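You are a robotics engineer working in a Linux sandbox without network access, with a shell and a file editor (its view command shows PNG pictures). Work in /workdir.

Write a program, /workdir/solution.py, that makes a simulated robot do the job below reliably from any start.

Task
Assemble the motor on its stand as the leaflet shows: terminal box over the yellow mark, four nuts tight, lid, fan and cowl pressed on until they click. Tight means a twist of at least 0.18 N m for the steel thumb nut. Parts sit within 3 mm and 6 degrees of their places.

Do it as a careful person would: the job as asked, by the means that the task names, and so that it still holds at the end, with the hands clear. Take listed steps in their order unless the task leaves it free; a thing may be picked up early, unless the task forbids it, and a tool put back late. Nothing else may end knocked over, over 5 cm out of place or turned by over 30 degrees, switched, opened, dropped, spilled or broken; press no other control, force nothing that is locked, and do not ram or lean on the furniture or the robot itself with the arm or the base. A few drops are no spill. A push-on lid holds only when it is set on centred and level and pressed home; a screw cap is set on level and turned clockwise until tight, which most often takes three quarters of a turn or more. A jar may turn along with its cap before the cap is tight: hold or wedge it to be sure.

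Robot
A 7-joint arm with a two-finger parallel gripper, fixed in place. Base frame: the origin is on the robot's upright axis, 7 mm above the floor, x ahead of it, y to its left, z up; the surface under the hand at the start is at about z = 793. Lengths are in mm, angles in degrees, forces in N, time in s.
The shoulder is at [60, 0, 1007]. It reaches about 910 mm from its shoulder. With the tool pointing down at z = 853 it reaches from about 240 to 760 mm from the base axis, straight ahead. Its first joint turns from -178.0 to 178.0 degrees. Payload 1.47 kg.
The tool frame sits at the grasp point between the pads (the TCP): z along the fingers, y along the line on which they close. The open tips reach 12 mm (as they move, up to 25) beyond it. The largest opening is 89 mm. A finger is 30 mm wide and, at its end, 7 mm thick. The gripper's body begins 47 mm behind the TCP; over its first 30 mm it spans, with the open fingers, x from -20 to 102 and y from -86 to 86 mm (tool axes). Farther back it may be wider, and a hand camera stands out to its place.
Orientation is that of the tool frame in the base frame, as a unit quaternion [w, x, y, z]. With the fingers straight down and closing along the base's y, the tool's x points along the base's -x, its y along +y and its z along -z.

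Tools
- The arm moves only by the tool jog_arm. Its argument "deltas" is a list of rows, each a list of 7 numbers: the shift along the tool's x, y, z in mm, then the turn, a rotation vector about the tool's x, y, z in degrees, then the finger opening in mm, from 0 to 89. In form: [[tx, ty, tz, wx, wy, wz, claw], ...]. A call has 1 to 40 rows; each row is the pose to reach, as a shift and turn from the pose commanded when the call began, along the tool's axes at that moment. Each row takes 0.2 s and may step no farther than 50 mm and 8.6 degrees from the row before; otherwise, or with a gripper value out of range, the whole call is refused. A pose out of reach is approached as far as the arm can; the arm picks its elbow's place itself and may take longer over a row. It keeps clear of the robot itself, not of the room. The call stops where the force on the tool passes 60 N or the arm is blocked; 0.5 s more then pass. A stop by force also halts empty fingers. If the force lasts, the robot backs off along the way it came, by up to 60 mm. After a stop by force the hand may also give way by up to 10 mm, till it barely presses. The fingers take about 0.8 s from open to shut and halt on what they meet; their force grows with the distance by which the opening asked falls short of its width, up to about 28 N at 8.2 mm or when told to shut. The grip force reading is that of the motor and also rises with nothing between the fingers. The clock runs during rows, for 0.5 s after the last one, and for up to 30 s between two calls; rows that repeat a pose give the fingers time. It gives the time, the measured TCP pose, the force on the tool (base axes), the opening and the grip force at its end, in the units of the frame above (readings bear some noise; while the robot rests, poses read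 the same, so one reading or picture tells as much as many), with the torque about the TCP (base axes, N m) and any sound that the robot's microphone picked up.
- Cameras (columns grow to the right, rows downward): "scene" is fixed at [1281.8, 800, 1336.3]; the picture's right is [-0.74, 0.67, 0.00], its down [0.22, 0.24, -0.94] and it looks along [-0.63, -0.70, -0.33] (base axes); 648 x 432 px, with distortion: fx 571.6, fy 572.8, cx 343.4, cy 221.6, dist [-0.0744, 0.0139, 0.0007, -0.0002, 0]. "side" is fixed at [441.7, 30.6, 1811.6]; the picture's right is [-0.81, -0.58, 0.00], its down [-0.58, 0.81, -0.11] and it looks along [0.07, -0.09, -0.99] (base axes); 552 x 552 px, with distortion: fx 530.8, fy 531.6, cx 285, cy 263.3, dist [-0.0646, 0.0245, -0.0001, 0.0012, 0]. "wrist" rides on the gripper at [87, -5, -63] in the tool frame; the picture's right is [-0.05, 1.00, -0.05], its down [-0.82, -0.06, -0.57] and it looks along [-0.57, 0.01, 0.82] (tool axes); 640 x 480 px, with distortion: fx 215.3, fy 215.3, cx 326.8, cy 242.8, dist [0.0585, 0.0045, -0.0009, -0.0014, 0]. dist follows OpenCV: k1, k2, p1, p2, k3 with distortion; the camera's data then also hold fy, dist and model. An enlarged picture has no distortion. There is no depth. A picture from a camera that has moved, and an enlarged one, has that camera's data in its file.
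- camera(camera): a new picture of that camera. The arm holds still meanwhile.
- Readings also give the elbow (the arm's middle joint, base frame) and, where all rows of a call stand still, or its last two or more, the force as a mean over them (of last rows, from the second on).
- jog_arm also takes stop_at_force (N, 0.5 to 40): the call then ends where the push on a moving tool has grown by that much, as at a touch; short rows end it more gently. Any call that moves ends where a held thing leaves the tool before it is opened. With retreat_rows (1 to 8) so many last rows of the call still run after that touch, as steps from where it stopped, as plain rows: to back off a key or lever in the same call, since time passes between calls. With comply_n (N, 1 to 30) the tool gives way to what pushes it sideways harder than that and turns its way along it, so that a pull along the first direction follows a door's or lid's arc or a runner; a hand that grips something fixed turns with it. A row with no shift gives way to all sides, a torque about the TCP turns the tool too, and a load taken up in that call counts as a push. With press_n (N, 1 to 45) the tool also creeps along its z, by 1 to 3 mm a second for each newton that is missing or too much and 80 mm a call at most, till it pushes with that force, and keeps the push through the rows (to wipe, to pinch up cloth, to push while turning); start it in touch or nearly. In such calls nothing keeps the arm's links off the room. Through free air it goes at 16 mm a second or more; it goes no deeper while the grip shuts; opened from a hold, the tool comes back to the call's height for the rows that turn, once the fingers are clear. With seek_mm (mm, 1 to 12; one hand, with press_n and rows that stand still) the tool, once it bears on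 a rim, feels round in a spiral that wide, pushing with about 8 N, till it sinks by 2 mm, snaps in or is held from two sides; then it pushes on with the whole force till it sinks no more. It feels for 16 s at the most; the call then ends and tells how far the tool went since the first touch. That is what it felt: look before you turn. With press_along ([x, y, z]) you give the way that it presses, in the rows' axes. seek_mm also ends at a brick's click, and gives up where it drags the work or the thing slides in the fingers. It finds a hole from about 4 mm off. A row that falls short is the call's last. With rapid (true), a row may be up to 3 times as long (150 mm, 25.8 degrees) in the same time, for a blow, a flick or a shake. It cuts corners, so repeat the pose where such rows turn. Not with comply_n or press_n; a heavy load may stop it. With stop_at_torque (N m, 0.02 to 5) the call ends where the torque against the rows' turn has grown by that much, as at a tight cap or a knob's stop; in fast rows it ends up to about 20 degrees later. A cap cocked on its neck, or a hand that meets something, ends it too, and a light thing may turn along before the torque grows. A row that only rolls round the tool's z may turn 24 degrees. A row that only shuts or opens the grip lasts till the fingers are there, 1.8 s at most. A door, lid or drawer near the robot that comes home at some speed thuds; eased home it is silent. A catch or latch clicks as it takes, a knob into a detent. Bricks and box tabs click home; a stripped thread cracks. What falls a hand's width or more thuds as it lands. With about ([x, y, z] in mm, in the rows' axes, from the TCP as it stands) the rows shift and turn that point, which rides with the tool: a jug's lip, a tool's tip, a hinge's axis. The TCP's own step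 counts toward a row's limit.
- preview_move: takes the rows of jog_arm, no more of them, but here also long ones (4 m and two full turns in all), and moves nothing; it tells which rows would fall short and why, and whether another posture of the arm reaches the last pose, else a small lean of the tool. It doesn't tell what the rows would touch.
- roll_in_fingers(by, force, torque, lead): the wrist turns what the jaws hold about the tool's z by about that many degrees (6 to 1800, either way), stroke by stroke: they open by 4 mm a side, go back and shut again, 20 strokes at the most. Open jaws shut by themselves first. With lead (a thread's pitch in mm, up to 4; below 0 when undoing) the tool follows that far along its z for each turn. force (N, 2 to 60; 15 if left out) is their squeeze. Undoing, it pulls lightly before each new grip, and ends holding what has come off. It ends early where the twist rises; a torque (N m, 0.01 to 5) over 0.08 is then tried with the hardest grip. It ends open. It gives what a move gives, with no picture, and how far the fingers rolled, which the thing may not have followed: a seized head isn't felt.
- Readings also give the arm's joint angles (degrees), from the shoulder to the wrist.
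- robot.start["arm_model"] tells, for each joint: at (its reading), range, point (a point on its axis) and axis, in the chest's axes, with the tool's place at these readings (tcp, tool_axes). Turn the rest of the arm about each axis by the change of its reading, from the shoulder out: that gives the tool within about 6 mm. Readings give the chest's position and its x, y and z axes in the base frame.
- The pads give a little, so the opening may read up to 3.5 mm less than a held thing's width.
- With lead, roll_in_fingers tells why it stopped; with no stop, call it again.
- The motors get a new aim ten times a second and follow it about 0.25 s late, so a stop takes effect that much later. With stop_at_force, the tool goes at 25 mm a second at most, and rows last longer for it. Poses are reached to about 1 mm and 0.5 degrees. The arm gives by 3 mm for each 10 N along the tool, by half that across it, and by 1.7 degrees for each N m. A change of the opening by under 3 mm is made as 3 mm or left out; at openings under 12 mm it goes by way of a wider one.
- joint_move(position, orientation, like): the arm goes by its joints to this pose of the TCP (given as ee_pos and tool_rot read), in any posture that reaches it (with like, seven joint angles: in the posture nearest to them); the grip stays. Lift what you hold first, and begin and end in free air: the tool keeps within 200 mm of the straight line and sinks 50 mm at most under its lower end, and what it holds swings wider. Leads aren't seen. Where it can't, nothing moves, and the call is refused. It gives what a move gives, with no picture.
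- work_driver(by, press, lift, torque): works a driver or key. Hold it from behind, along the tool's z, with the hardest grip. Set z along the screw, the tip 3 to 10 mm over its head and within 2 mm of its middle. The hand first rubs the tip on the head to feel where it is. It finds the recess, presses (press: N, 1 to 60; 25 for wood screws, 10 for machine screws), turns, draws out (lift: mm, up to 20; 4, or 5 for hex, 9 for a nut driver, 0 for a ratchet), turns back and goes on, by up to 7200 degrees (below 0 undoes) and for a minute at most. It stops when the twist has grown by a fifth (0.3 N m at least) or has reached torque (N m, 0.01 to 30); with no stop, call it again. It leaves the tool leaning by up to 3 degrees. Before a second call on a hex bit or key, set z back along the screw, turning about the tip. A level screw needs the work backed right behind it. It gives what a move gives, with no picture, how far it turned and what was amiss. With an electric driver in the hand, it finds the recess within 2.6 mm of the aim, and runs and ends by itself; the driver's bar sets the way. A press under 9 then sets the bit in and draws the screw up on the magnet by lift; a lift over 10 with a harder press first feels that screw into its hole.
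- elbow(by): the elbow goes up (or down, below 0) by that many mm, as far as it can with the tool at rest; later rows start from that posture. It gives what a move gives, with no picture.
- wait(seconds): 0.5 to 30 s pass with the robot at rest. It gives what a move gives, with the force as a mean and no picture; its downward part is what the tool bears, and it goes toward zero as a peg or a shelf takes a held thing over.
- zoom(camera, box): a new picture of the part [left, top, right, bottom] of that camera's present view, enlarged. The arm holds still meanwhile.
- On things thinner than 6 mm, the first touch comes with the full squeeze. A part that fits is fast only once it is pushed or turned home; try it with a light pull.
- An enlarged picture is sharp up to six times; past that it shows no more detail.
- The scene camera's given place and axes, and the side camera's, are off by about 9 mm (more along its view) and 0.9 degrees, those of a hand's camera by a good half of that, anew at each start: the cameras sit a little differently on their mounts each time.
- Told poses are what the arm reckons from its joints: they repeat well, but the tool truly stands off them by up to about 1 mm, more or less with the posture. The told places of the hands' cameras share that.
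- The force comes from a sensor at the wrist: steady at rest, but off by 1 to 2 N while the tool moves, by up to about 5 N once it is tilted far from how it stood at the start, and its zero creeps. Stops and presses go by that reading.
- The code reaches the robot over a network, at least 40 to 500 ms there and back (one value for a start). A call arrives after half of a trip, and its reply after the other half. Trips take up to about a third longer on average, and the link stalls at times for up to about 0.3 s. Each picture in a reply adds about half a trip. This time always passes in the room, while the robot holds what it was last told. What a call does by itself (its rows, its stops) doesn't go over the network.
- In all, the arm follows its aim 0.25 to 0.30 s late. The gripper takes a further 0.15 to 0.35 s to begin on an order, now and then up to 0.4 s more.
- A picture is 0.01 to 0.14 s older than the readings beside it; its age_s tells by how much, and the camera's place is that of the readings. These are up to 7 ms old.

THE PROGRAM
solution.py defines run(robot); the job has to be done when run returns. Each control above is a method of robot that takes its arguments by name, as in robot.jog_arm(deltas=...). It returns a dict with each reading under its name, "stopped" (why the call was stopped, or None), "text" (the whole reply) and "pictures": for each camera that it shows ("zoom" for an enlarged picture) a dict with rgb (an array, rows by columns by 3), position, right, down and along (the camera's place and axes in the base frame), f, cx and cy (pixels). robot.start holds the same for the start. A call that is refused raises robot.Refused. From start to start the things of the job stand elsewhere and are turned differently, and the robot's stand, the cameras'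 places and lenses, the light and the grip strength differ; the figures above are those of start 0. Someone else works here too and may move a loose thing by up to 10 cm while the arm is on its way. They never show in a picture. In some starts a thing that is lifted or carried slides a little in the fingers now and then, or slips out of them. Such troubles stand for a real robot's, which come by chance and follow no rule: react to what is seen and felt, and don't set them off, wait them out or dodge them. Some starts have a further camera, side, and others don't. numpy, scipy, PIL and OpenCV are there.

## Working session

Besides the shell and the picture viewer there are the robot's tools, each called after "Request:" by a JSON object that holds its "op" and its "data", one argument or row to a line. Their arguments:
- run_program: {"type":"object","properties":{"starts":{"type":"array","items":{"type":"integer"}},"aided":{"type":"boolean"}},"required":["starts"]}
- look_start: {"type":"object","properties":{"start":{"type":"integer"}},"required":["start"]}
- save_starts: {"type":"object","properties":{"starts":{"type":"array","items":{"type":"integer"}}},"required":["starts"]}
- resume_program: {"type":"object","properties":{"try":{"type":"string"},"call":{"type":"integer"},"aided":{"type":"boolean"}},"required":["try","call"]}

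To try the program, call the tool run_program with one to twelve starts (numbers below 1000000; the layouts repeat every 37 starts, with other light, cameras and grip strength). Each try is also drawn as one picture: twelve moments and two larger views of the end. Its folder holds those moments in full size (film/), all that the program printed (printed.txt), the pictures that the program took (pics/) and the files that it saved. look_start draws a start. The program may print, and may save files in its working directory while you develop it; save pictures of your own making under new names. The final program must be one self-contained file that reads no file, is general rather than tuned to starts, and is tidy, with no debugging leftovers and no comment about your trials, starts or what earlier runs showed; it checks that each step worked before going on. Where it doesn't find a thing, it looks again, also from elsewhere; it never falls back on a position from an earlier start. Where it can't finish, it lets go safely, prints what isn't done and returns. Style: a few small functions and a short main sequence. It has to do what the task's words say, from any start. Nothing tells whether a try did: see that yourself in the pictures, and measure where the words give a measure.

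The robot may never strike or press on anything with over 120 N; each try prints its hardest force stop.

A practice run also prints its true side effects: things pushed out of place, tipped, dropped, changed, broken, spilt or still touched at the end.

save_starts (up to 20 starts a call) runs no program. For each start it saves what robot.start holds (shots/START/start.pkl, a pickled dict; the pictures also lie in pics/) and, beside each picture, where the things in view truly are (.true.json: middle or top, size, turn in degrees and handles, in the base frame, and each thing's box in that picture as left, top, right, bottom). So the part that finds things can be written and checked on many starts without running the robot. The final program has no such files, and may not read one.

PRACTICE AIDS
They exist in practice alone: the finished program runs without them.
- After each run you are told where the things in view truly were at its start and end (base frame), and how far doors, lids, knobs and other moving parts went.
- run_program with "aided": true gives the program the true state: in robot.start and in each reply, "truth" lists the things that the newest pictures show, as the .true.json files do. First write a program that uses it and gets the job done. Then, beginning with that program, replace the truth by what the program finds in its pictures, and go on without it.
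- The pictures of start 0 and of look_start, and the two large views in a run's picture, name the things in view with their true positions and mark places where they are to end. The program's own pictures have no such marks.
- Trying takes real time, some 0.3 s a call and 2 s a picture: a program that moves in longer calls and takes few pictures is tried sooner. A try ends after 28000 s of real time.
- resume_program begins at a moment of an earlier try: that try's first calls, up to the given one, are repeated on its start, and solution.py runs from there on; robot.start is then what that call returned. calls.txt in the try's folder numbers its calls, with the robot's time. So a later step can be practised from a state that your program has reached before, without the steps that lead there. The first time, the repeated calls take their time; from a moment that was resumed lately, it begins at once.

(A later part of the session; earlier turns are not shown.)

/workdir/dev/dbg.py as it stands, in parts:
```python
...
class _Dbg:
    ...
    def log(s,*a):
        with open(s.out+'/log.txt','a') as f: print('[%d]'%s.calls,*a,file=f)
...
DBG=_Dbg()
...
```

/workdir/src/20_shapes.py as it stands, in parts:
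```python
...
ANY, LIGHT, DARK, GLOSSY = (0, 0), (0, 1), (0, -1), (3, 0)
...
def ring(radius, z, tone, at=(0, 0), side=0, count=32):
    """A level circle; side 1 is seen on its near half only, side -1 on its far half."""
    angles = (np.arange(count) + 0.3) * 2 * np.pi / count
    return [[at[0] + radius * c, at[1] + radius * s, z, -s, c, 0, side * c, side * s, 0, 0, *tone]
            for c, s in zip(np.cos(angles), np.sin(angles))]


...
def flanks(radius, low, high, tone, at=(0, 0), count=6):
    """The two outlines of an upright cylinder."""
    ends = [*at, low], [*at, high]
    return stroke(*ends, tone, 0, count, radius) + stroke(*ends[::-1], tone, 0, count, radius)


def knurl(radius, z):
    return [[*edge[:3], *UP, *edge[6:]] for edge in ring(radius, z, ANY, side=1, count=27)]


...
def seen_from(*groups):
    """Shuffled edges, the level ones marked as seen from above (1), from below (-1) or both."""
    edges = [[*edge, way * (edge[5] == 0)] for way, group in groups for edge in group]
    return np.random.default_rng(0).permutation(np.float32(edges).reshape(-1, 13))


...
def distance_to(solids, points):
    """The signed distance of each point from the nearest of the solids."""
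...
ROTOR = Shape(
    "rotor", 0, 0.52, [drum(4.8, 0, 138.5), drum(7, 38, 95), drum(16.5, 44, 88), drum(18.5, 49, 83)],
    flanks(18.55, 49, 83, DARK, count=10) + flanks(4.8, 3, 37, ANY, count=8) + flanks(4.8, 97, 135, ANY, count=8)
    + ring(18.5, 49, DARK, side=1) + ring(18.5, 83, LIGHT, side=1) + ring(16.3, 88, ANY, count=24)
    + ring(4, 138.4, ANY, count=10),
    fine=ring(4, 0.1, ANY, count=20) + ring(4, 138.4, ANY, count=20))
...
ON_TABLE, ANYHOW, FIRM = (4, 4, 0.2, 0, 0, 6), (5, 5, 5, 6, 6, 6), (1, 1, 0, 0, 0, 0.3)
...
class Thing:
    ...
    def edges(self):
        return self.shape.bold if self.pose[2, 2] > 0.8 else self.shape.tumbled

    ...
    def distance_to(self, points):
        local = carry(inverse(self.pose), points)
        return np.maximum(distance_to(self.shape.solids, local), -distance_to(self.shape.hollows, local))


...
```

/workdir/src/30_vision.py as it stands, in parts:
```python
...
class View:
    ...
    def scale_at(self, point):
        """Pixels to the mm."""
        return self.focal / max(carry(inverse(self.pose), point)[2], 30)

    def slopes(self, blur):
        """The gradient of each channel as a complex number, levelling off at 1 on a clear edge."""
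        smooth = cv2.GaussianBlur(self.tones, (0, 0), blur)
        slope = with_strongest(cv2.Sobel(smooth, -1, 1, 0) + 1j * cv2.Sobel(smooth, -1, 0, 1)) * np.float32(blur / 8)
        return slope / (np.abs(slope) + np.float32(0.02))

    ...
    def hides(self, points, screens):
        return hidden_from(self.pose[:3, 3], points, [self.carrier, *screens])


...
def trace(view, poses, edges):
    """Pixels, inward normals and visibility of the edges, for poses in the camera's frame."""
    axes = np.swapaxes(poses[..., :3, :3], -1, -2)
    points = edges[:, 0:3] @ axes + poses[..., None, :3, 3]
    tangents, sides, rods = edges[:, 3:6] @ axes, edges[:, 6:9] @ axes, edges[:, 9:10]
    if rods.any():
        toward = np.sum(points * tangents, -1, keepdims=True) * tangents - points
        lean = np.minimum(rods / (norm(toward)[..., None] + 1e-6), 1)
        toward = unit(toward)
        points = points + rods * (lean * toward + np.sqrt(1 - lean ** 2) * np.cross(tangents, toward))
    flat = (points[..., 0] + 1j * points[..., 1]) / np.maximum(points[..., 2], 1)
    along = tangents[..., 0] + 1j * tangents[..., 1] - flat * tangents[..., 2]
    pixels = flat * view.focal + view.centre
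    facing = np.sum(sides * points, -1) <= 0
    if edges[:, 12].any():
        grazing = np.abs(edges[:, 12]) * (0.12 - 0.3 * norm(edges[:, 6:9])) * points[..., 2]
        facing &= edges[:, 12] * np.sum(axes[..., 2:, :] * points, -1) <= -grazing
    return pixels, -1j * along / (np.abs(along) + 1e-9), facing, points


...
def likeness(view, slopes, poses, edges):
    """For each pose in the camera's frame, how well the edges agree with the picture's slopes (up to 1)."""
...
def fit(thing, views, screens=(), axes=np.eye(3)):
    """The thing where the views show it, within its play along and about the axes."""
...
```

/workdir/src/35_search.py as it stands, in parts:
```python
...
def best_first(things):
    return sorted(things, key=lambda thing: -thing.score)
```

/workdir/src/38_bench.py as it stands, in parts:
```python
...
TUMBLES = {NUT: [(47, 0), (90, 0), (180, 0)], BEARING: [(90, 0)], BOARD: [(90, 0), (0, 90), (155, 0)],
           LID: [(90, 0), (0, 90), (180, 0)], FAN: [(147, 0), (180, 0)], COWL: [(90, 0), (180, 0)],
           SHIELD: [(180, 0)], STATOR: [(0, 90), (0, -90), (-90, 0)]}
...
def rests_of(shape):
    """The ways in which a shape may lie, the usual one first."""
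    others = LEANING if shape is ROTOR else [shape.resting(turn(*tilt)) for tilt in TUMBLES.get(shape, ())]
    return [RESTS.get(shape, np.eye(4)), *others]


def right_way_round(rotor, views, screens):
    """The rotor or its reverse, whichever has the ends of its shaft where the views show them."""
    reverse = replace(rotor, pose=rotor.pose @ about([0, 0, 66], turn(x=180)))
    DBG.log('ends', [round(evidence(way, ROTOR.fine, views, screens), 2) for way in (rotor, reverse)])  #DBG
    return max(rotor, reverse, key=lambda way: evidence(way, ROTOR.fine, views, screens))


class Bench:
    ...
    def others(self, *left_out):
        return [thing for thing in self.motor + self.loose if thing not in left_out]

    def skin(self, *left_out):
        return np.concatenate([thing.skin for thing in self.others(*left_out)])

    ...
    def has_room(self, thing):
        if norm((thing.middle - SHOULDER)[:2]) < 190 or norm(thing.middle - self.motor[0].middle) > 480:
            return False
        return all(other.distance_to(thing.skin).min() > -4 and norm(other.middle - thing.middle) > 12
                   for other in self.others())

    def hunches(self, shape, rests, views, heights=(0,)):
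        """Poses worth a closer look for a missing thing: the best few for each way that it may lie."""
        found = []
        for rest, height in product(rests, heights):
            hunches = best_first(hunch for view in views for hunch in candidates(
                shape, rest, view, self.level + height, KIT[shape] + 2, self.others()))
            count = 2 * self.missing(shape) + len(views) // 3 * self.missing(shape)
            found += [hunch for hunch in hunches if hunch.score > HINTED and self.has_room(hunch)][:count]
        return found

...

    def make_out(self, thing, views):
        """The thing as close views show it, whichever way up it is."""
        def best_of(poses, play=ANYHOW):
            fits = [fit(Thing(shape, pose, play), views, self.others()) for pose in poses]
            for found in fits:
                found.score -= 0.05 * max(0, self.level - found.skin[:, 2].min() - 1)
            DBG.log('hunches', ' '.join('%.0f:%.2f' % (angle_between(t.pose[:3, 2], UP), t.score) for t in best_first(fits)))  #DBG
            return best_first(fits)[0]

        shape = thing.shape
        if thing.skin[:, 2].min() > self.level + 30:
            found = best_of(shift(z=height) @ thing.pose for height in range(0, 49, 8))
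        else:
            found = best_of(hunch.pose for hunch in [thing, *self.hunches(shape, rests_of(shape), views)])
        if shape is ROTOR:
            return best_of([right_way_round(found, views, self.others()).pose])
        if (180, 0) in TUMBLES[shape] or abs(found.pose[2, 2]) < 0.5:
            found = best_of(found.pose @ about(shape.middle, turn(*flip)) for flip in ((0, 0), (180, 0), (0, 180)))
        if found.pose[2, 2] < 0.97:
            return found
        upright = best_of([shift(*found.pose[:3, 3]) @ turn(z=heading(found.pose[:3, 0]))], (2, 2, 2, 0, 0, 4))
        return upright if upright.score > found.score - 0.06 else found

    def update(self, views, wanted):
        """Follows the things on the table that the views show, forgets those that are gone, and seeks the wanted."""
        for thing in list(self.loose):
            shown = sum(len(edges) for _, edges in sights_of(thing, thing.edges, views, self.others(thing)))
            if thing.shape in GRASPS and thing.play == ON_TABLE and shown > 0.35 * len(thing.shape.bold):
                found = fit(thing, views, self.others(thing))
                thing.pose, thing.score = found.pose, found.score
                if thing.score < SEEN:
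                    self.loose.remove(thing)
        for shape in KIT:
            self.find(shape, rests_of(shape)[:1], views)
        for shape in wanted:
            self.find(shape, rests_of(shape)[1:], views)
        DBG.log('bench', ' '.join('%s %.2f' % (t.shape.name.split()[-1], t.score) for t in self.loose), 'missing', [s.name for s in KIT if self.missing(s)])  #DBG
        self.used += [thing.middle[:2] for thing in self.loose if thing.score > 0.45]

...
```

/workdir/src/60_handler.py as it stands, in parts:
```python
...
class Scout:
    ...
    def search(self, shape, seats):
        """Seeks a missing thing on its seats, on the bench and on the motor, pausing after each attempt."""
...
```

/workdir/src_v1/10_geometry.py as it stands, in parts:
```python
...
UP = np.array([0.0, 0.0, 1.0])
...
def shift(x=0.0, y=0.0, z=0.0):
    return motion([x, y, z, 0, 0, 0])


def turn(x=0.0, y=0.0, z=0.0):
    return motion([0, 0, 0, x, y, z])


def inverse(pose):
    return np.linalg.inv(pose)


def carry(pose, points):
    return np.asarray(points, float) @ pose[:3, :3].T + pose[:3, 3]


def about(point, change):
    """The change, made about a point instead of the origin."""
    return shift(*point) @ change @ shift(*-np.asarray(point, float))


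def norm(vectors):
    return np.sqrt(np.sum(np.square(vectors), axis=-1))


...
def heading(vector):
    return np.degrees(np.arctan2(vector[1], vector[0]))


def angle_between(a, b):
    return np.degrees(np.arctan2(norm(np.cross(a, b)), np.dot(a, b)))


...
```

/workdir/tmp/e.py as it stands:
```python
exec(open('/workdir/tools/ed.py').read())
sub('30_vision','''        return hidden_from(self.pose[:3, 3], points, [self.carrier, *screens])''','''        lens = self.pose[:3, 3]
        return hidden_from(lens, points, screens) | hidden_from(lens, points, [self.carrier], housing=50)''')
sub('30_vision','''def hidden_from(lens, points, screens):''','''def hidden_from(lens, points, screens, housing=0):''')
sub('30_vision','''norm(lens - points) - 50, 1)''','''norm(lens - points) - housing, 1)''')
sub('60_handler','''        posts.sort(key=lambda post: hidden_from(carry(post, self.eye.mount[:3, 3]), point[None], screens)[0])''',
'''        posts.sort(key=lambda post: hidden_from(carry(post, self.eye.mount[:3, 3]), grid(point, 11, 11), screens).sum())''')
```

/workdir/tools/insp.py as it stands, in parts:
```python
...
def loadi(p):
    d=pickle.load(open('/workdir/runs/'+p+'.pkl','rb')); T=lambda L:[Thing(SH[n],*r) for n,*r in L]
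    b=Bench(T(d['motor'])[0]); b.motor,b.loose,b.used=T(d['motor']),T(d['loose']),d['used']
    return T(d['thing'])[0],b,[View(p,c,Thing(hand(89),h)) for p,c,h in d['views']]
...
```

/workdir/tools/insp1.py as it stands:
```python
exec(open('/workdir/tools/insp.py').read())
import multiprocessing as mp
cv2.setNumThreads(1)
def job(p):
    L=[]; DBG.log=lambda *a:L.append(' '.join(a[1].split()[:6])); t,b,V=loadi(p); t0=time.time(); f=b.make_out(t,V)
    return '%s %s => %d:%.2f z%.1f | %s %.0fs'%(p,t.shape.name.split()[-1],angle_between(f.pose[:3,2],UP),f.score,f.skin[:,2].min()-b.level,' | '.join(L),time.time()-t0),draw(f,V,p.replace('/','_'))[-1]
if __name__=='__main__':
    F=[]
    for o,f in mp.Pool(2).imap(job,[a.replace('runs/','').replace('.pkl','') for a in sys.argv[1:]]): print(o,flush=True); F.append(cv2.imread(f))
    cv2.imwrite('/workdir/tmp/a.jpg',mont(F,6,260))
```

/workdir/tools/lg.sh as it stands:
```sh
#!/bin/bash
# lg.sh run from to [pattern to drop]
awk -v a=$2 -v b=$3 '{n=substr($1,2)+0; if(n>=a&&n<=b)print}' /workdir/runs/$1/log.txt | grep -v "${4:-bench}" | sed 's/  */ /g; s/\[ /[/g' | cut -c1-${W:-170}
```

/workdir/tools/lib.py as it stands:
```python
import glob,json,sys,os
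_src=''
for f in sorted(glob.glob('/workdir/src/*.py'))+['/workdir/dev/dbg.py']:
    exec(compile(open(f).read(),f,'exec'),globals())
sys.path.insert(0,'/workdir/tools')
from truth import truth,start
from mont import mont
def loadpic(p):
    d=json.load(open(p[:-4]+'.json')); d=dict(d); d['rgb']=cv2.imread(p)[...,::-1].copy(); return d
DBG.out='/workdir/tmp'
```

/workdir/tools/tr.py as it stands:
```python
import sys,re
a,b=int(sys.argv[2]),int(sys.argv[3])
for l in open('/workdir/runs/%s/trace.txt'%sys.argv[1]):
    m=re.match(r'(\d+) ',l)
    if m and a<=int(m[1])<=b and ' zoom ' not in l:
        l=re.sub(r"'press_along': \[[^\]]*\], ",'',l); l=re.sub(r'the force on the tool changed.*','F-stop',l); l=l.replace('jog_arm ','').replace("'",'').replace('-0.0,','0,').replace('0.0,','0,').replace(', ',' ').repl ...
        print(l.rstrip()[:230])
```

```bash
cd /workdir && cat > tools/ed.py <<'E'
import glob
def _p(f): return '/workdir/'+f if '/' in f else glob.glob('/workdir/src/%s*.py'%f[:2])[0]
def sub(f,a,b,n=1):
    f=_p(f); s=open(f).read(); assert a in s,(f,a); open(f,'w').write(s.replace(a,b) if n==0 else s.replace(a,b,n))
def cut(f,a,b,new):
    f=_p(f); s=open(f).read(); i=s.index(a); j=s.index(b,i+1) if b else len(s); open(f,'w').write(s[:i]+new+s[j:])
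E
python3 tmp/e.py
cat > tmp/t.py <<'E'
exec(open('/workdir/tools/insp.py').read())
G=dict(top=(1,ring(3.3, 16, DARK)),toprim=(1,ring(11.2, 15.8, ANY)),low=(1,ring(11.7, 5.3, ANY, side=1, count=20)),
 h=(-1,ring(3.3, 1.1, LIGHT, count=20)),h2=(-1,ring(4.4, 0, ANY, count=20)),c=(-1,ring(6.9, 0, ANY)),r=(-1,ring(11.2, 5.1, ANY)),hi=(-1,ring(11.7, 15.5, ANY, side=1, count=20)),c2=(-1,ring(7, 0, ANY, side=1, count=14)),f7=(-1,flanks(7, 0.5, 4.5, ANY, count=3)),f12=(-1,flanks(11.8, 6, 15, ANY, count=4)),kn=(-1,knurl(11.7, 8.5) + knurl(11.7, 12.5)),kc=(-1,knurl(7,2.5)))
import pickle
P={}
for p in ['044_start29/insp_c448','044_start29/insp_c525','044_start29/insp_c517','041_start9/insp_c379','044_start29/insp_c431','041_start9/insp_c358']:
  t,b,V=loadi(p); DBG.log=lambda *a:print('   ',' '.join(a[1].split()[:7])); f=b.make_out(t,V); P[p]=f.pose
  SL=[v.slopes(max(1.2,0.4*v.scale_at(f.middle))) for v in V]; o=''
  for n,g in G.items():
    e=seen_from(g); tot=cnt=0
    for v,s in zip(V,SL):
        pix,_,fa,pts=trace(v,inverse(v.pose)@f.pose,e)
        if fa.any(): fa[fa]=~v.hides(carry(v.pose,pts[fa]),[f])
        if fa.any(): tot+=fa.sum()*likeness(v,s,(inverse(v.pose)@f.pose)[None],e[fa])[0]; cnt+=fa.sum()
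    o+=' %s %d:%.2f'%(n,cnt,tot/max(cnt,1))
  print(p,'%.2f'%f.score,o)
pickle.dump(P,open('tmp/nutposes.pkl','wb'))
E
python3 tmp/t.py
```

```text
    91:0.64 88:0.60 93:0.44 93:0.43 175:0.34 176:0.32 46:0.32
    88:0.59 87:0.32 90:0.24
044_start29/insp_c448 0.59  top 0:0.00 toprim 0:0.00 low 10:0.42 h 18:-0.91 h2 40:0.38 c 64:0.31 r 51:0.32 hi 29:0.25 c2 21:0.39 f7 18:0.30 f12 24:0.51 kn 78:0.52 kc 39:0.41
    90:0.63 90:0.62 89:0.39 54:0.38 172:0.32 58:0.31 172:0.30
    90:0.64 89:0.38 89:0.38
044_start29/insp_c525 0.64  top 0:0.00 toprim 0:0.00 low 10:0.44 h 25:-0.47 h2 40:0.39 c 64:0.31 r 50:0.47 hi 29:0.25 c2 20:0.24 f7 18:0.30 f12 24:0.55 kn 78:0.56 kc 40:0.42
    90:0.60 90:0.60 89:0.37 173:0.33 53:0.32 46:0.30 174:0.30
    85:0.40 92:0.32 91:0.21
044_start29/insp_c517 0.40  top 32:-0.10 toprim 32:0.10 low 30:0.14 h 6:-0.86 h2 20:0.32 c 32:0.24 r 51:0.16 hi 30:0.06 c2 14:0.34 f7 18:0.30 f12 24:0.41 kn 78:0.48 kc 40:0.33
    90:0.83 93:0.82 90:0.80 99:0.42 171:0.36 170:0.36 173:0.35
    92:0.82 89:0.72 91:0.66
041_start9/insp_c379 0.82  top 0:0.00 toprim 0:0.00 low 27:0.27 h 0:0.00 h2 0:0.00 c 0:0.00 r 0:0.00 hi 27:0.22 c2 21:0.19 f7 18:0.47 f12 24:0.64 kn 78:0.59 kc 40:0.48
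    179:0.78 179:0.77 179:0.76 1:0.56 1:0.55 1:0.54 2:0.51
    179:0.77 2:0.55 2:0.55
044_start29/insp_c431 0.77  top 0:0.00 toprim 0:0.00 low 0:0.00 h 60:0.65 h2 60:0.66 c 96:0.35 r 96:0.34 hi 25:0.44 c2 18:0.58 f7 18:0.25 f12 24:0.43 kn 70:0.22 kc 38:0.14
    178:0.80 179:0.79 178:0.79 2:0.53 2:0.52 2:0.51 3:0.47
    178:0.80 3:0.48 3:0.48
041_start9/insp_c358 0.80  top 0:0.00 toprim 0:0.00 low 0:0.00 h 60:0.59 h2 60:0.70 c 96:0.38 r 96:0.42 hi 26:0.39 c2 19:0.54 f7 18:0.20 f12 24:0.40 kn 72:0.20 kc 38:0.15
```

```bash
cd /workdir && cat > tmp/e.py <<'E'
exec(open('/workdir/tools/ed.py').read())
sub('30','''np.abs(edges[:, 12]) * (0.12 - 0.3 * norm(edges[:, 6:9])) * points[..., 2]''','''np.abs(edges[:, 12]) * (0.3 - 0.6 * norm(edges[:, 6:9])) * points[..., 2]''')
cut('38','    def make_out','    def update','''    def make_out(self, thing, views):
        """The thing as close views show it, whichever way up it is."""
        def best_of(poses, *rivals, play=ANYHOW):
            fits = [fit(Thing(shape, pose, play), views, self.others()) for pose in poses]
            for found in fits:
                found.score -= 0.05 * max(0, self.level - found.skin[:, 2].min() - 1) + (not self.has_room(found))
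            DBG.log('hunches', ' '.join('%.0f:%.2f' % (angle_between(t.pose[:3, 2], UP), t.score) for t in best_first(fits)))  #DBG
            return best_first([*fits, *rivals])[0]

        shape = thing.shape
        if thing.skin[:, 2].min() > self.level + 30:
            found = best_of(shift(z=height) @ thing.pose for height in range(0, 49, 8))
        else:
            found = best_of(hunch.pose for hunch in [thing, *self.hunches(shape, rests_of(shape), views)]
                            if norm((hunch.middle - thing.middle)[:2]) < shape.radius + 25)
        if shape is ROTOR:
            return best_of([right_way_round(found, views, self.others()).pose])
        if (180, 0) in TUMBLES[shape] or abs(found.pose[2, 2]) < 0.5:
            flips = [about(shape.middle, turn(*flip)) for flip in ((0, 0), (180, 0), (0, 180))]
            found = best_of([found.pose @ flip for flip in flips], found)
        if found.pose[2, 2] < 0.97:
            return found
        upright = best_of([shift(*found.pose[:3, 3]) @ turn(z=heading(found.pose[:3, 0]))], play=(2, 2, 2, 0, 0, 4))
        return upright if upright.score > found.score - 0.06 else found

''')
E
python3 tmp/e.py; grep -n "has_room" src/*.py | cut -c1-120
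```

```text
src/38_bench.py:45:    def has_room(self, thing):
src/38_bench.py:58:            found += [hunch for hunch in hunches if hunch.score > HINTED and self.has_room(hunch)][:c
src/38_bench.py:68:            if self.missing(shape) and thing.score > SURE and self.has_room(thing):
src/38_bench.py:76:            if thing.shape is shape and self.has_room(thing) and all(norm(thing.middle - k.middle) > 
src/38_bench.py:85:                found.score -= 0.05 * max(0, self.level - found.skin[:, 2].min() - 1) + (not self.has
```

```bash
cd /workdir && cat > tmp/e.py <<'E'
exec(open('/workdir/tools/ed.py').read())
sub('38',''' + (not self.has_room(found))''','')
cut('38','        return all(other.distance_to(thing.skin).min() > -4','    def hunches','''        gaps = np.min([other.distance_to(thing.skin) for other in self.others()], axis=0)
        apart = min(norm(other.middle - thing.middle) for other in self.others())
        return gaps.min() > -4 and np.mean(gaps < 0) < 0.25 and apart > 12

''')
E
python3 tmp/e.py; for r in runs/040* runs/041* runs/042* runs/043*; do grep -H "fit[0-9]* .*\(revisit\|search\|confirm\)$" $r/log.txt; done | sed 's/  */ /g' | awk '{if($(NF-3)>10)print}' | sed 's/log.txt:\[\([0-9]*\)\].*tilt/insp_c\1.pkl/' > tmp/l.txt; cat tmp/l.txt | awk '{printf "%s:%s ", $2,$4}'; echo; timeout 560 python3 tools/insp1.py runs/044_start29/insp_c{448,517,525,431}.pkl runs/044_start16/insp_c{979,1271}.pkl $(awk '{print $1}' tmp/l.txt) | sed 's/ | .*| / | /' | cut -c1-130
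```

```text
89.8:0.69 89.7:1.07 31.5:0.17 90.2:1.03 89.9:0.99 178.6:1.45 178.4:0.74 94.6:0.40 178.7:0.76 149.5:1.31 89.8:0.95 
044_start29/insp_c448 nut => 89:0.81 z-0.0 | 90:0.81 88:0.77 84:0.42 9s
044_start29/insp_c517 nut => 92:0.80 z-0.3 | 93:0.79 86:0.72 82:0.42 9s
044_start29/insp_c525 nut => 88:0.81 z1.2 | 89:0.81 85:0.61 86:0.59 9s
044_start29/insp_c431 nut => 179:0.78 z1.0 | 179:0.77 2:0.55 2:0.55 9s
044_start16/insp_c979 nut => 0:0.62 z1.2 | 0:0.62 8s
044_start16/insp_c1271 fan => 0:0.86 z0.1 | 0:0.86 8s
040_start9/insp_c57 board => 92:0.88 z-0.8 | 90:0.82 89:0.68 89:0.68 9s
040_start9/insp_c98 lid => 89:1.28 z-0.5 | 90:1.28 89:1.24 89:1.24 9s
040_start9/insp_c116 lid => 57:0.31 z186.4 | 57:0.31 121:0.20 121:0.20 4s
041_start9/insp_c9 lid => 89:1.26 z-1.2 | 90:1.25 90:1.24 90:1.24 10smultiprocessing.pool.RemoteTraceback: 
"""
Traceback (most recent call last):
  File "/workdir/tools/insp1.py", line 5, in job
    L=[]; DBG.log=lambda *a:L.append(' '.join(a[1].split()[:6])); t,b,V=loadi(p); t0=time.time(); f=b.make_out(t,V)
                                                                                                    ~~~~~~~~~~^^^^^
  File "/workdir/src/38_bench.py", line 97, in make_out
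    return best_of([right_way_round(found, views, self.others()).pose])
                    ~~~~~~~~~~~~~~~^^^^^^^^^^^^^^^^^^^^^^^^^^^^^
  File "/workdir/src/38_bench.py", line 22, in right_way_round
    DBG.log('ends', [round(evidence(way, ROTOR.fine, views, screens), 2) for way in (rotor, reverse)])  #DBG
    ~~~~~~~^^^^^^^^^^^^^^^^^^^^^^^^^^^^^^^^^^^^^^^^^^^^^^^^^^^^^^^^^^^^^^^^^^^^^^^^^^^^^^^^^^^^^^^^^^^
  File "/workdir/tools/insp1.py", line 5, in <lambda>
    L=[]; DBG.log=lambda *a:L.append(' '.join(a[1].split()[:6])); t,b,V=loadi(p); t0=time.time(); f=b.make_out(t,V)
                                              ^^^^^^^^^^
AttributeError: 'list' object has no attribute 'split'
"""

The above exception was the direct cause of the following exception:

Traceback (most recent call last):
  File "/workdir/tools/insp1.py", line 9, in <module>
    for o,f in mp.Pool(2).imap(job,[a.replace('runs/','').replace('.pkl','') for a in sys.argv[1:]]): print(o,flush=True); F.append(cv2.imread(f))
               ~~~~~~~~~~~~~~~^^^^^^^^^^^^^^^^^^^^^^^^^^^^^^^^^^^^^^^^^^^^^^^^^^^^^^^^^^^^^^^^^^^^^^
AttributeError: 'list' object has no attribute 'split'
```

```bash
cd /workdir && sed -i "s/a\[1\].split()/str(a[1]).split()/" tools/insp1.py; W=210 tools/lg.sh 044_start20 280 2200 'sits\|hunches\|take$\|slid\|gap\|check_load\|took\|bench\|revisit' | cut -c1-200 | head -90
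```

```text
[283] fit068 end shield [467.31 485.23 918.7 ] yaw 61.1 tilt 0.1 score 0.99 see
[283] STEP 9 run_nut_on ['thumb nut'] sim 619 real 917
[291] PLAN seat on stand thumb nut w 23.7 tilt -10 cost 2.1 r389 att [-0. -10. -1.] bend 23 -> r682 att [-0. -10. -1.] bend 65 tip 0
[293] fit070 thumb nut [284.07 313.09 797.98] yaw -6.9 tilt 0.0 score 0.88 see
[301] fit074 stand [467.16 485.47 797.52] yaw -29.2 tilt 0.0 score 0.78 see
[301] base moved [-0.48 -0.07 0. -0. -0. -0.51]
[348] run down True -5.5 [3.9 -1.5 1.4] [0.14 0.04 0.04]
[350] STEP 10 run_nut_on ['thumb nut'] sim 823 real 1268
[358] PLAN seat on stand thumb nut w 23.7 tilt -10 cost 2.1 r738 att [1. -10. 7.] bend 57 -> r596 att [-1. -10. -7.] bend 55 tip 0
[360] fit076 thumb nut [316.09 688.12 798.33] yaw -13.7 tilt 0.0 score 0.90 see
[365] ! jog_arm {'stopped in row 7': 'the held thing left the tool; the commanded pose is now the measured one'}
[365] TROUBLE step 10 call 365: a part slipped out of the fingers <run_nut_on fetch pick_up feel send> , -180.0]
[366] STEP 10 run_nut_on ['thumb nut'] sim 862 real 1307
[374] PLAN seat on stand thumb nut w 23.7 tilt -10 cost 2.1 r738 att [-0. -10. -3.] bend 57 -> r596 att [-1. -10. -7.] bend 55 tip 0
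[376] fit080 thumb nut [316.01 687.59 798.21] yaw 6.8 tilt 0.0 score 0.88 see
[384] fit084 stand [467.25 485.45 797.52] yaw -29.3 tilt 0.0 score 0.92 see
[384] base moved [0.09 0.02 0. -0. -0. -0.1 ]
[415] run down True -5.100000000000023 [-0.2 -3.7 1.4] [0.06 0.03 0.07]
[417] STEP 11 run_nut_on ['thumb nut'] sim 1044 real 1660
[425] PLAN seat on stand thumb nut w 23.7 tilt 0 cost 0.1 r537 att [-0. -0. 5.] bend 46 -> r664 att [-0. -0. 37.] bend 82 tip 0
[427] fit086 thumb nut [255.3 500.77 798.39] yaw 13.7 tilt 0.0 score 0.95 see
[435] fit090 stand [466.7 485.75 797.52] yaw -29.5 tilt 0.0 score 0.82 see
[435] base moved [-0.63 -0. 0. -0. -0. -0.2 ]
[466] run down True -4.2999999999999545 [3.1 -2.9 0.8] [0.11 0.11 0.05]
[468] STEP 12 run_nut_on ['thumb nut'] sim 1166 real 1912
[476] PLAN seat on stand thumb nut w 23.7 tilt 0 cost 0.2 r712 att [-0. 0. -2.] bend 75 -> r605 att [-0. 0. -0.] bend 72 tip 0
[478] fit092 thumb nut [393.28 630.05 798.31] yaw 0.0 tilt 0.0 score 0.95 see
[486] fit096 stand [467.64 485.69 797.52] yaw -29.8 tilt 0.0 score 0.92 see
[486] base moved [0.84 0.41 0. -0. -0. -0.31]
[517] run down True -4.7999999999999545 [-2.5 -4.1 2.1] [0.04 0.08 0.04]
[519] STEP 13 tighten_nuts [] sim 1285 real 2182
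[521] fit097 thumb nut [517.41 498.87 932.52] yaw 57.8 tilt 0.0 score 0.93 see
[553] twists 404 [0.01 0.01 0.01 -0.03 -0.04 0.01 0. 0.01 0.01 0.07 0.09 0.12] [1. 2.7 1.8]
[558] fit098 thumb nut [417.62 471.61 932.51] yaw 145.7 tilt 0.0 score 0.87 see
[577] twists 120 [0.02 0.01 0.06 0.04 0.04 0.08 0.05 0.06 0.06 0.05 0.1 0.11] [0.9 -1. 1.7]
[581] fit099 thumb nut [453.67 535.74 932.52] yaw 150.5 tilt 0.0 score 0.81 see
[600] twists 204 [0.02 -0.02 -0.02 -0.02 -0.02 -0.02 0.02 -0.02 -0.01 0.06 0.03 0.16] [0.6 -0.9 1.6]
[604] fit100 thumb nut [481.29 435.54 932.53] yaw 137.2 tilt 0.0 score 0.93 see
[617] twists 172 [0.02 0.03 -0.03 -0.02 -0.02 -0.01 -0.02 0. -0.03 0.11] [0.7 -0.9 1.3]
[621] fit101 thumb nut [518.05 499.02 932.51] yaw 57.8 tilt 0.0 score 0.91 see
[698] twists 464 [0.13 0.08 0.03 0.23 0.14 0.08 0.04 0.01 0.07 0.03 0.08 0.24] [0.5 -0.8 1.8]
[702] fit102 thumb nut [417.4 471.45 932.51] yaw 145.7 tilt 0.0 score 0.91 see
[756] twists 316 [0.16 0.21 0.08 0.1 0. 0.15 0.19 0.15 0.08 0.01 0.14 0.22] [0.9 -0.7 1.3]
[760] fit103 thumb nut [453.48 535.8 932.52] yaw 150.5 tilt 0.0 score 0.81 see
[841] twists 502 [0.14 0.05 0.04 0.02 0.07 -0.01 0.15 0.16 0.14 0.04 0.07 0.23] [2.6 -3.3 0.8]
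[845] fit104 thumb nut [481.15 435.83 932.53] yaw 137.2 tilt 0.0 score 0.85 see
[1047] twists 1276 [0.1 0.2 0.17 0.11 0.04 0.11 0.19 0.18 0.08 0.03 0.12 0.22] [1. -0.9 0.5]
[1049] MISS [0.01 0.14 -2.99 -0.1 -0.13 -0.09]
[1050] MISS [0.14 -0.03 -2.16 -0.05 0.26 0.04]
[1051] fit105 thumb nut [518.45 499.03 932.51] yaw 57.8 tilt 0.0 score 0.91 see
[1100] twists 258 [0.11 0.24 0.16 0.09 0.04 0.1 0.2 0.15 0.11 0.04 0.09 0.22] [-1.5 1.2 1. ]
[1104] fit106 thumb nut [417.45 471.69 932.51] yaw 145.7 tilt 0.0 score 0.89 see
[1139] twists 188 [0.1 0.22 0.13 0.12 0.06 0.08 0.22 0.11 0.1 0.06 0.06 0.24] [1. -0.5 1.1]
[1143] fit107 thumb nut [453.84 536.3 932.52] yaw 150.5 tilt 0.0 score 0.77 see
[1161] twists 90 [0.07 0.22 0.14 0.09 0.05 0.07 0.22 0.14 0.08 0.04 0.06 0.24] [2.2 -2.4 0.8]
[1165] fit108 thumb nut [480.84 435.93 932.52] yaw 137.2 tilt 0.0 score 0.88 see
[1266] twists 566 [0.09 0.21 0.16 0.11 0.05 0.07 0.24 0.17 0.1 0.05 0.05 0.24] [1.5 -0.2 1.3]
[1268] MISS [-0.35 -0.11 -2.03 0.2 0.16 0.23]
[1270] fit109 thumb nut [518.23 498.76 932.5 ] yaw 57.8 tilt 0.0 score 0.91 see
[1304] twists 168 [-0.01 0.23 0.15 0.08 0.05 0.08 0.23 0.11 0.09 0.03 0.09 0.23] [0.2 -1.1 1.5]
[1308] fit110 thumb nut [417.7 471.85 932.5 ] yaw 145.7 tilt 0.0 score 0.86 see
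[1396] twists 558 [0.05 0.03 0.03 0.06 0.04 0.1 0.16 0.14 0.09 0.03 0.12 0.22] [0.5 0. 0.9]
[1400] fit111 thumb nut [453.71 536.09 932.52] yaw 150.5 tilt 0.0 score 0.76 see
[1418] twists 90 [0.07 0.23 0.14 0.11 0.04 0.06 0.22 0.14 0.12 0.04 0.06 0.22] [0.5 0. 0.9]
[1422] fit112 thumb nut [480.82 436. 932.51] yaw 137.2 tilt 0.0 score 0.89 see
[1569] twists 880 [0.12 0.03 -0.01 0.07 0.04 0.06 0.22 0.11 0.05 0.02 0.06 0.25] [-0.1 -0.5 0. ]
[1571] MISS [0.43 -0.15 -2. -0.22 -0.26 0.19]
[1573] fit113 thumb nut [518.12 498.8 932.49] yaw 57.8 tilt 0.0 score 0.89 see
[1574] MISS [-0.32 -0.65 -1.58 -0.13 0.01 -0.18]
[1622] twists 258 [0.07 0.15 0.13 0.09 0.03 0.07 0.18 0.14 0.1 0.05 0.06 0.23] [-2.1 0.2 -0.3]
[1626] fit114 thumb nut [417.65 472.07 932.5 ] yaw 145.7 tilt 0.0 score 0.92 see
[1967] twists 2070 [0.13 0.06 -0.02 0.2 0.15 0.13 0.04 -0.02 0.11 0.07 0.05 0.24] [1.3 -0.6 -0.5]
[1969] MISS [-0.07 -0.33 -5.63 0.23 -0.12 0.26]
[1970] MISS [0.74 -0.74 -2.95 0.16 0.02 0.14]
[1971] fit115 thumb nut [454.16 536.29 932.53] yaw 150.5 tilt 0.0 score 0.78 see
[1972] MISS [0.99 0.21 -2.55 0.16 0.02 0.14]
[2002] twists 182 [0.11 0.23 0.14 0.1 0.03 0.1 0.25 0.14 0.1 -0.03 0.1 0.23] [0.6 -0.3 0. ]
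[2004] MISS [-0.07 0.13 -1.95 0.04 0. -0.3 ]
[2007] fit116 thumb nut [480.64 435.83 932.51] yaw 137.2 tilt 0.0 score 0.84 see
[2119] twists 632 [0.08 0.22 0.17 0.11 0.03 0.06 0.2 0.16 0.09 0.02 0.08 0.24] [1.2 -0.4 0.5]
[2121] MISS [-0.3 0.41 -2.62 -0.16 0.03 0.04]
[2121] STEP 14 install ['cooling fan'] sim 3033 real 7479
[2129] PLAN seat on end shield cooling fan w 18 tilt 0 cost 0.3 r318 att [-0. 0. -4.] bend 38 -> r633 att [-0. -0. 11.] bend 78 tip 0
[2131] fit118 cooling fan [312.37 195.15 798.39] yaw 33.8 tilt 0.0 score 1.05 see
[2139] fit122 end shield [467.14 485.43 918.82] yaw 61.3 tilt 0.0 score 0.17 see
[2139] base moved [-0.12 0.48 0. 0. 0. -0. ]
[2144] fit123 cooling fan [467.42 485.24 942.92] yaw 61.3 tilt 0.6 score 1.32 see
[2146] fit124 cooling fan [466.8 484.86 942.1 ] yaw 61.3 tilt 0.0 score 1.31 see
[2152] ! jog_arm {'heard': 'snap'}
[2152] pressed [0.23 -0.02 28.44] [-0.8 -0.6 -1.5] snap
```

```bash
cd /workdir && cat > tools/tw.py <<'E'
import glob,re,sys,numpy as np
for r in sorted(glob.glob('/workdir/runs/'+sys.argv[1])):
    try: L=[l for l in open(r+'/log.txt') if 'twists' in l]
    except: continue
    if not L: continue
    c=int(re.match(r'\[(\d+)',L[-1]).group(1)); g=[l for l in open(r+'/trace.txt') if l.startswith('%d '%c)][0]
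    A=[int(l.split()[2]) for l in L]; T=[np.array(re.findall(r'\[([^\]]*)\]',l)[1].split(),float) for l in L]
    print(r.split('/')[-1],'grip',re.search(r' o (\S+ \S+)',g).group(1),'angles',A[4:],'max',[float(t.max()) for t in T[-4:]])
E
python3 tools/tw.py '0[2-4]*' | cut -c1-220; python3 tools/tr.py 044_start20 1400 1412 | cut -c1-170
```

```text
1401 {n: 2 d: [0 -0.2 0.1 0 0 0 31.7]} -> 2287.1 [454.1 535.8 1014.5] F [0.6 0.1 0.7] [-0.06 0.08 0.0] o 32.0 0.0 [47 48 17 39 -13 94 -48] {}
1402 {force: 7 n: 25 d: [0.1 0 48.2 0 0 0 31.7]} -> 2292.6 [454.2 535.9 967.0] F [0.2 -0.2 0.8] [-0.01 0.02 0.0] o 32.0 0.0 [44 45 18 54 -12 83 -46] {}
1403 {n: 3 d: [0 0 0 0 0 0 0.0]} -> 2294.2 [454.0 535.9 966.9] F [-0.28 -0.38 0.89] [-0.03 0.11 0.05] o 23.5 21.7 [44 45 18 54 -12 83 -47] {}
1404 {n: 1 d: [0 0 0 0 0 6.0 0.0]} -> 2295.1 [453.9 536.0 966.9] F [0.8 0.3 0.5] [-0.01 0.11 0.14] o 24.0 22.1 [45 45 17 54 -12 83 -41] {}
1405 {n: 1 d: [0 0 0 0 0 6.0 0.0]} -> 2295.9 [453.7 536.1 966.9] F [0.3 -0.6 0.8] [0.04 0.05 0.1] o 24.0 22.1 [46 44 16 55 -11 82 -35] {}
1406 {n: 1 d: [0 0 0 0 0 6.0 0.0]} -> 2296.8 [453.8 535.7 966.9] F [-0.2 -0.4 0.6] [-0.04 0.08 0.05] o 23.5 22.1 [46 44 15 55 -11 82 -29] {}
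1407 {n: 1 d: [0 0 0 0 0 6.0 0.0]} -> 2297.6 [453.8 535.8 966.9] F [1.0 -0.2 0.8] [-0.04 0.09 0.07] o 23.2 22.0 [46 44 14 55 -10 82 -24] {}
1408 {n: 1 d: [0 0 0 0 0 6.0 0.0]} -> 2298.5 [453.8 535.9 966.9] F [0.8 -0.3 1.1] [0 0.05 0.23] o 23.5 21.5 [47 44 13 55 -9 82 -18] {}
1409 {n: 1 d: [0 0 0 0 0 6.0 0.0]} -> 2299.3 [453.8 535.9 966.8] F [0.3 -0.5 0.9] [0.04 0.05 0.14] o 24.0 22.2 [48 44 12 54 -9 82 -12] {}
1410 {n: 1 d: [0 0 0 0 0 6.0 0.0]} -> 2300.1 [453.9 535.8 966.8] F [0.4 -0.6 0.8] [0.03 0.06 0.11] o 24.0 21.3 [48 44 11 54 -8 82 -6] {}
1411 {n: 1 d: [0 0 0 0 0 6.0 0.0]} -> 2301.0 [453.9 535.8 966.8] F [0.7 -0.4 0.9] [0 0.08 0.04] o 23.5 21.3 [48 44 10 54 -7 82 -1] {}
1412 {n: 1 d: [0 0 0 0 0 6.0 0.0]} -> 2301.8 [453.9 535.8 966.8] F [0.9 -0.7 1.0] [0.03 0.07 0.06] o 23.2 22.3 [49 44 9 54 -7 82 5] {}Traceback (most recent call last):
  File "/workdir/tools/tw.py", line 7, in <module>
    A=[int(l.split()[2]) for l in L]; T=[np.array(re.findall(r'\[([^\]]*)\]',l)[1].split(),float) for l in L]
       ~~~^^^^^^^^^^^^^^
ValueError: invalid literal for int() with base 10: '[0.03'
```

```bash
cd /workdir && sed -i "s/if 'twists' in l\]/if re.search('twists [0-9]',l)]/" tools/tw.py; python3 tools/tw.py '0[2-4]*' | cut -c1-200; for r in runs/0[0-4]*; do [ -f $r/trace.txt ] && echo -n "$(basename $r | sed 's/.*start//'):$(grep -o ' o [23][0-9]\.[0-9] [0-9.]*' $r/trace.txt | awk '$3>15{s+=$3;n++}END{if(n)printf "%.0f",s/n}') "; done | tr ' ' '\n' | sort -u | tr '\n' ' '
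```

```text
033_start11 grip 23.1 28.2 angles [6, 48, 24, 12, 6, 6, 6, 6] max [0.33, 0.27, 0.27, 0.28]
033_start13 grip 23.2 27.9 angles [12, 68, 24, 44, 12, 12, 6, 18] max [0.33, 0.26, 0.29, 0.32]
033_start4 grip 23.7 28.0 angles [6, 62, 24, 42, 6, 6, 24, 12, 6, 6, 24, 12, 6, 12, 24, 18, 6, 12, 56, 18, 6, 12, 6, 6, 6, 12, 30, 18, 6, 12, 6, 18] max [0.31, 0.26, 0.28, 0.27]
033_start9 grip 23.2 27.8 angles [6, 30, 18, 12, 12, 12, 6, 18] max [0.27, 0.27, 0.35, 0.34]
037_start10 grip 23.1 22.9 angles [18, 42, 18, 36, 18, 24, 18, 6] max [0.27, 0.28, 0.25, 0.28]
037_start12 grip 23.5 28.0 angles [18, 18, 6, 6, 6, 6, 12, 6, 6, 6, 6] max [0.19, 0.23, 0.17, 0.28]
037_start17 grip 23.2 27.5 angles [6, 50, 12, 56, 30, 30, 6, 24] max [0.3, 0.25, 0.27, 0.26]
037_start5 grip 23.2 28.2 angles [6, 42, 36, 472, 6, 24, 6, 6, 6, 6, 6, 6, 6, 6, 6, 6, 6, 6, 6] max [0.26, 0.29, 0.21, 0.26]
044_start14 grip 24.0 23.5 angles [6, 42, 6, 6, 6, 6, 6, 6] max [0.49, 0.39, 0.3, 0.36]
044_start16 grip 23.4 27.7 angles [30, 60, 6, 48, 6, 6, 6, 18] max [0.26, 0.26, 0.29, 0.33]
044_start20 grip 23.5 22.0 angles [464, 316, 502, 1276, 258, 188, 90, 566, 168, 558, 90, 880, 258, 2070, 182, 632] max [0.23, 0.24, 0.25, 0.24]
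044_start3 grip 23.2 22.1 angles [6, 36, 6, 36, 6, 12, 6, 6] max [0.29, 0.35, 0.36, 0.32]
044_start31 grip 24.0 27.9 angles [6, 68, 36, 24, 12, 12, 6, 6] max [0.33, 0.27, 0.3, 0.28]
0: 0:28 10:23 11:28 12:28 13:28 14: 14:24 16: 16:28 17: 17:28 1:28 20:22 21: 22: 25: 25:28 26: 26:24 27: 29: 29:28 2:26 30: 31: 31:28 32: 35: 3: 3:22 4:28 5:28 6: 6:23 7: 7:28 8: 9: 9:28 
```

```bash
cd /workdir && W=150 tools/lg.sh 044_start20 0 283 'sits\|hunches\|take$\|slid\|check_load\|took\|bench\|revisit\|see$' | grep "STEP\|moved\|press\|gap\|!"; grep -h "base moved" runs/044_*/log.txt | sed 's/.*moved \[ *//' | awk '{if($1*$1+$2*$2>1.5)print}'
```

```text
[1] STEP 0 get_bearings [] sim 0 real 0
[33] STEP 1 clear_stand [] sim 50 real 308
[33] STEP 2 install ['ball bearing'] sim 50 real 308
[51] base moved [-0.21 0.06 -0. 0. 0. 0. ]
[53] gap 2.3 [-0.1 -0.6 6.8] [0.29 0.33]
[56] STEP 3 install ['stator'] sim 124 real 369
[91] base moved [-2.35 2.38 0. -0. -0. -0.26]
[93] gap -0.1 [0.8 0.4 -5. ] [-0.02 0.71]
[104] STEP 4 install ['terminal board'] sim 233 real 483
[122] base moved [0.16 -0.01 0. 0. 0. -0.04]
[124] gap 1.0 [-0.4 -1.9 4.9] [0.73 0.56]
[127] STEP 5 install ['terminal box lid'] sim 286 real 536
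[147] base moved [-0.36 0.08 0. 0. 0. -0.03]
[149] gap 1.1 [-1.3 -2.4 5.2] [0.53 0.25]
[157] ! jog_arm {'heard': 'snap'}
[157] pressed [-0.51 -0.28 6.11] [0.1 0.1 -1.2] snap
[160] STEP 6 install ['rotor'] sim 355 real 614
[178] base moved [0.07 -0.04 0. -0. 0. -0.01]
[180] gap 0.3 [-1.3 -2.4 4.9] [1.27 0.28]
[201] base moved [0.36 0.44 0. -0. -0. -0.24]
[203] gap 0.9 [0. -0.7 0.9] [-0.05 0.74]
[206] STEP 7 install ['ball bearing'] sim 476 real 748
[224] base moved [-0.25 -0.19 0. 0. 0. -0. ]
[226] gap 40.8 [-0.3 -0.7 1.3] [0.38 0.33]
[230] pressed [0.82 0.91 8.65] [-0.7 -1. -11.9] None
[255] pressed [1.13 1. 34.49] [-0.2 -1. -41.6] None
[258] STEP 8 install ['end shield'] sim 567 real 864
[278] base moved [0.02 0.01 0. -0. -0. -0.05]
[280] gap -0.3 [-0.6 -1.2 3.9] [0.22 0.23]
[283] STEP 9 run_nut_on ['thumb nut'] sim 619 real 917
0.26  1.31  0.    0.    0.   -2.73]
-2.35  2.38  0.   -0.   -0.   -0.26]
1.25 -0.72  0.    0.   -0.   -0.01]
0.42  1.29  0.    0.    0.   -0.  ]
```

```bash
cd /workdir && W=170 tools/lg.sh 044_start20 56 104 'sits\|hunches\|take$\|bench'; python3 tools/tr.py 044_start20 64 90 | cut -c1-175
```

```text
[56] fit009 ball bearing [468.28 481.47 848.77] yaw 1.9 tilt 0.2 score 1.12 see
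[56] STEP 3 install ['stator'] sim 124 real 369
[64] fit010 stator [511.13 668.14 797.48] yaw -147.4 tilt 0.0 score 1.03 revisit
[64] PLAN seat on stand stator none
[64] PLAN aside stator w 70.8 tilt -30 cost 7.5 r808 att [-12. -28. -23.] bend 43 -> r567 att [15. -26. 30.] bend 21 tip 0
[66] fit011 stator [511.32 668.36 797.57] yaw -147.4 tilt 0.0 score 1.12 see
[70] took stator opening 70.8 off [-0.25 0.28 0. -0.06 0.16 -0.09]
[81] fit014 stator [311.69 506.13 797.57] yaw -86.7 tilt 0.0 score 1.05 revisit
[81] PLAN seat on stand stator w 70.8 tilt 0 cost 0.7 r565 att [-0. -0. 30.] bend 54 -> r631 att [0. -0. 102.] bend 68 tip 0
[83] fit015 stator [311.96 506.7 797.45] yaw -84.5 tilt 0.0 score 1.05 see
[87] took stator opening 70.8 off [0.16 -0.41 -0.5 0.17 -0.16 2.42]
[90] fit018 stator [468. 481.92 873.38] yaw -28.4 tilt 0.4 score 1.08 check_load
[90] slid 0.59 [-0.19 0.34 0.01 -0.13 0.35 -0.07] opening 70.8
[91] fit019 stand [467.07 485.09 797.52] yaw -28.4 tilt 0.0 score 0.91 see
[91] base moved [-2.35 2.38 0. -0. -0. -0.26]
[93] gap -0.1 [0.8 0.4 -5. ] [-0.02 0.71]
[96] fit020 stator [467.25 485.24 845.4 ] yaw -28.4 tilt 0.6 score 1.05 see
[104] fit021 stator [467.67 485.65 845.71] yaw -28.1 tilt 0.0 score 1.06 confirm
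[104] STEP 4 install ['terminal board'] sim 233 real 483
65 {n: 12 d: [30.8 -33.0 91.6 -29.9 10.7 18.4 78.8]} -> 147.8 [492.3 656.2 918.2] F [0.98 -0.54 -0.33] [0.06 0.06 0.06] o 78.8 0.1 [77 54 -31 60 15 43 22] {}
67 {n: 2 d: [0.4 -0.1 0.1 -0.1 0.1 0.1 78.8]} -> 149.0 [493.3 656.9 918.2] F [0.4 -0.5 -0.5] [0.06 0.02 0.05] o 78.8 0.0 [76 55 -31 60 15 43 22] {}
68 {force: 7 n: 24 d: [0 0.1 47.9 0 0.1 0 78.8]} -> 154.4 [513.2 669.7 877.2] F [1.0 -0.2 -0.4] [0.03 0.09 0.06] o 78.8 0.0 [72 64 -29 49 16 44 22] {}
69 {n: 3 d: [0 0 0 0 0 0 0.0]} -> 156.0 [513.2 669.6 877.0] F [0.83 -0.08 -0.09] [-0.21 0 0.0] o 70.8 22.2 [72 64 -29 49 16 44 23] {}
71 {force: 16 n: 12 d: [11.0 0 -19.1 0 0 0 0.0]} -> 159.5 [513.0 669.4 898.3] F [1.0 -0.3 -9.0] [0.04 0.06 0.07] o 70.8 22.2 [72 62 -29 48 15 46 23] {}
72 {n: 17 d: [-215.7 27.5 -139.7 30.4 -0.2 -52.7 0.0]} -> 163.5 [311.6 507.9 911.5] F [0.4 -0.2 -9.9] [0.12 0.01 0.03] o 70.8 22.4 [66 9 -5 124 39 26 -64] {}
73 {force: np.float64(12.4) n: 20 d: [-18.9 0.1 33.0 0 0 0 0.0]} -> 168.1 [311.7 508.8 876.8] F [0 1.1 -2.5] [0.08 -0.09 0.04] o 70.8 21.8 [64 13 -2 124 45 22 -70] {}
74 {n: 3 d: [0 0 0 0 0 0 78.8]} -> 170.8 [311.6 508.5 876.7] F [0.36 -0.41 -2.48] [0.08 0.05 0.03] o 78.8 0.0 [64 13 -2 124 44 22 -69] {}
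75 {n: 5 d: [0 0 -55.0 0 0 0 78.8]} -> 172.3 [313.2 480.7 921.6] F [0.4 -0.5 -1.8] [0.19 0.07 0.04] o 78.8 0.0 [63 5 -4 128 38 27 -65] {}
76 {n: 14 d: [50.6 -73.9 -46.6 -29.8 -26.3 22.8 89.0]} -> 176.4 [238.5 497.4 986.9] F [0.33 -0.77 0.46] [0.05 0.07 0.05] o 88.8 0.0 [82 8 -4 106 -24 65 25] {}
78 {n: 8 d: [-48.2 53.4 21.0 20.5 16.8 4.6 89.0]} -> 178.7 [270.3 429.7 980.1] F [0.63 0.01 -1.17] [0.06 0.02 0.04] o 88.8 0.0 [76 -14 -12 139 -6 30 5] {}
80 {n: 8 d: [45.7 59.1 10.9 20.6 -16.7 4.6 89.0]} -> 181.0 [343.5 444.6 989.8] F [0.03 0 -0.92] [0.01 0.06 0.03] o 88.8 0.0 [73 9 -26 106 29 67 -28] {}
82 {n: 10 d: [29.5 -26.8 89.3 -18.4 -13.3 -29.5 78.8]} -> 193.8 [311.8 505.9 920.4] F [0.38 -0.38 0.13] [0.06 0.08 0.01] o 78.8 0.0 [85 22 -25 98 10 62 -37] {}
84 {n: 2 d: [0.6 0.3 0 -0.1 0 -2.2 78.8]} -> 195.0 [311.9 507.3 920.9] F [-0.1 -0.2 0.1] [0.01 -0.01 0.01] o 78.8 0.2 [84 22 -24 98 10 62 -39] {}
85 {force: 7 n: 25 d: [-0.2 0 48.1 0 0 0 78.8]} -> 200.6 [312.3 506.7 872.5] F [0.5 -0.1 0.2] [-0.01 0.06 0.01] o 78.8 0.1 [85 26 -25 102 13 55 -40] {}
86 {n: 3 d: [0 0 0 0 0 0 0.0]} -> 202.4 [312.1 506.6 872.2] F [0.67 -0.3 0.38] [0.02 0.01 0.04] o 70.8 21.4 [85 26 -25 102 13 55 -40] {}
88 {force: 16 n: 12 d: [0 0 -22.0 0 0 0 0.0]} -> 205.7 [311.7 506.5 894.0] F [1.0 -0.5 -8.7] [0.07 0.1 0.0] o 70.8 22.1 [85 24 -25 100 12 58 -40] {}
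89 {n: 22 d: [-39.4 153.3 -53.6 -0.1 0.2 -58.8 0.0]} -> 210.8 [468.2 481.9 948.3] F [0.2 -0.6 -8.7] [0.07 0.02 0.01] o 70.8 22.0 [63 34 -19 74 11 73 -111] {}
```

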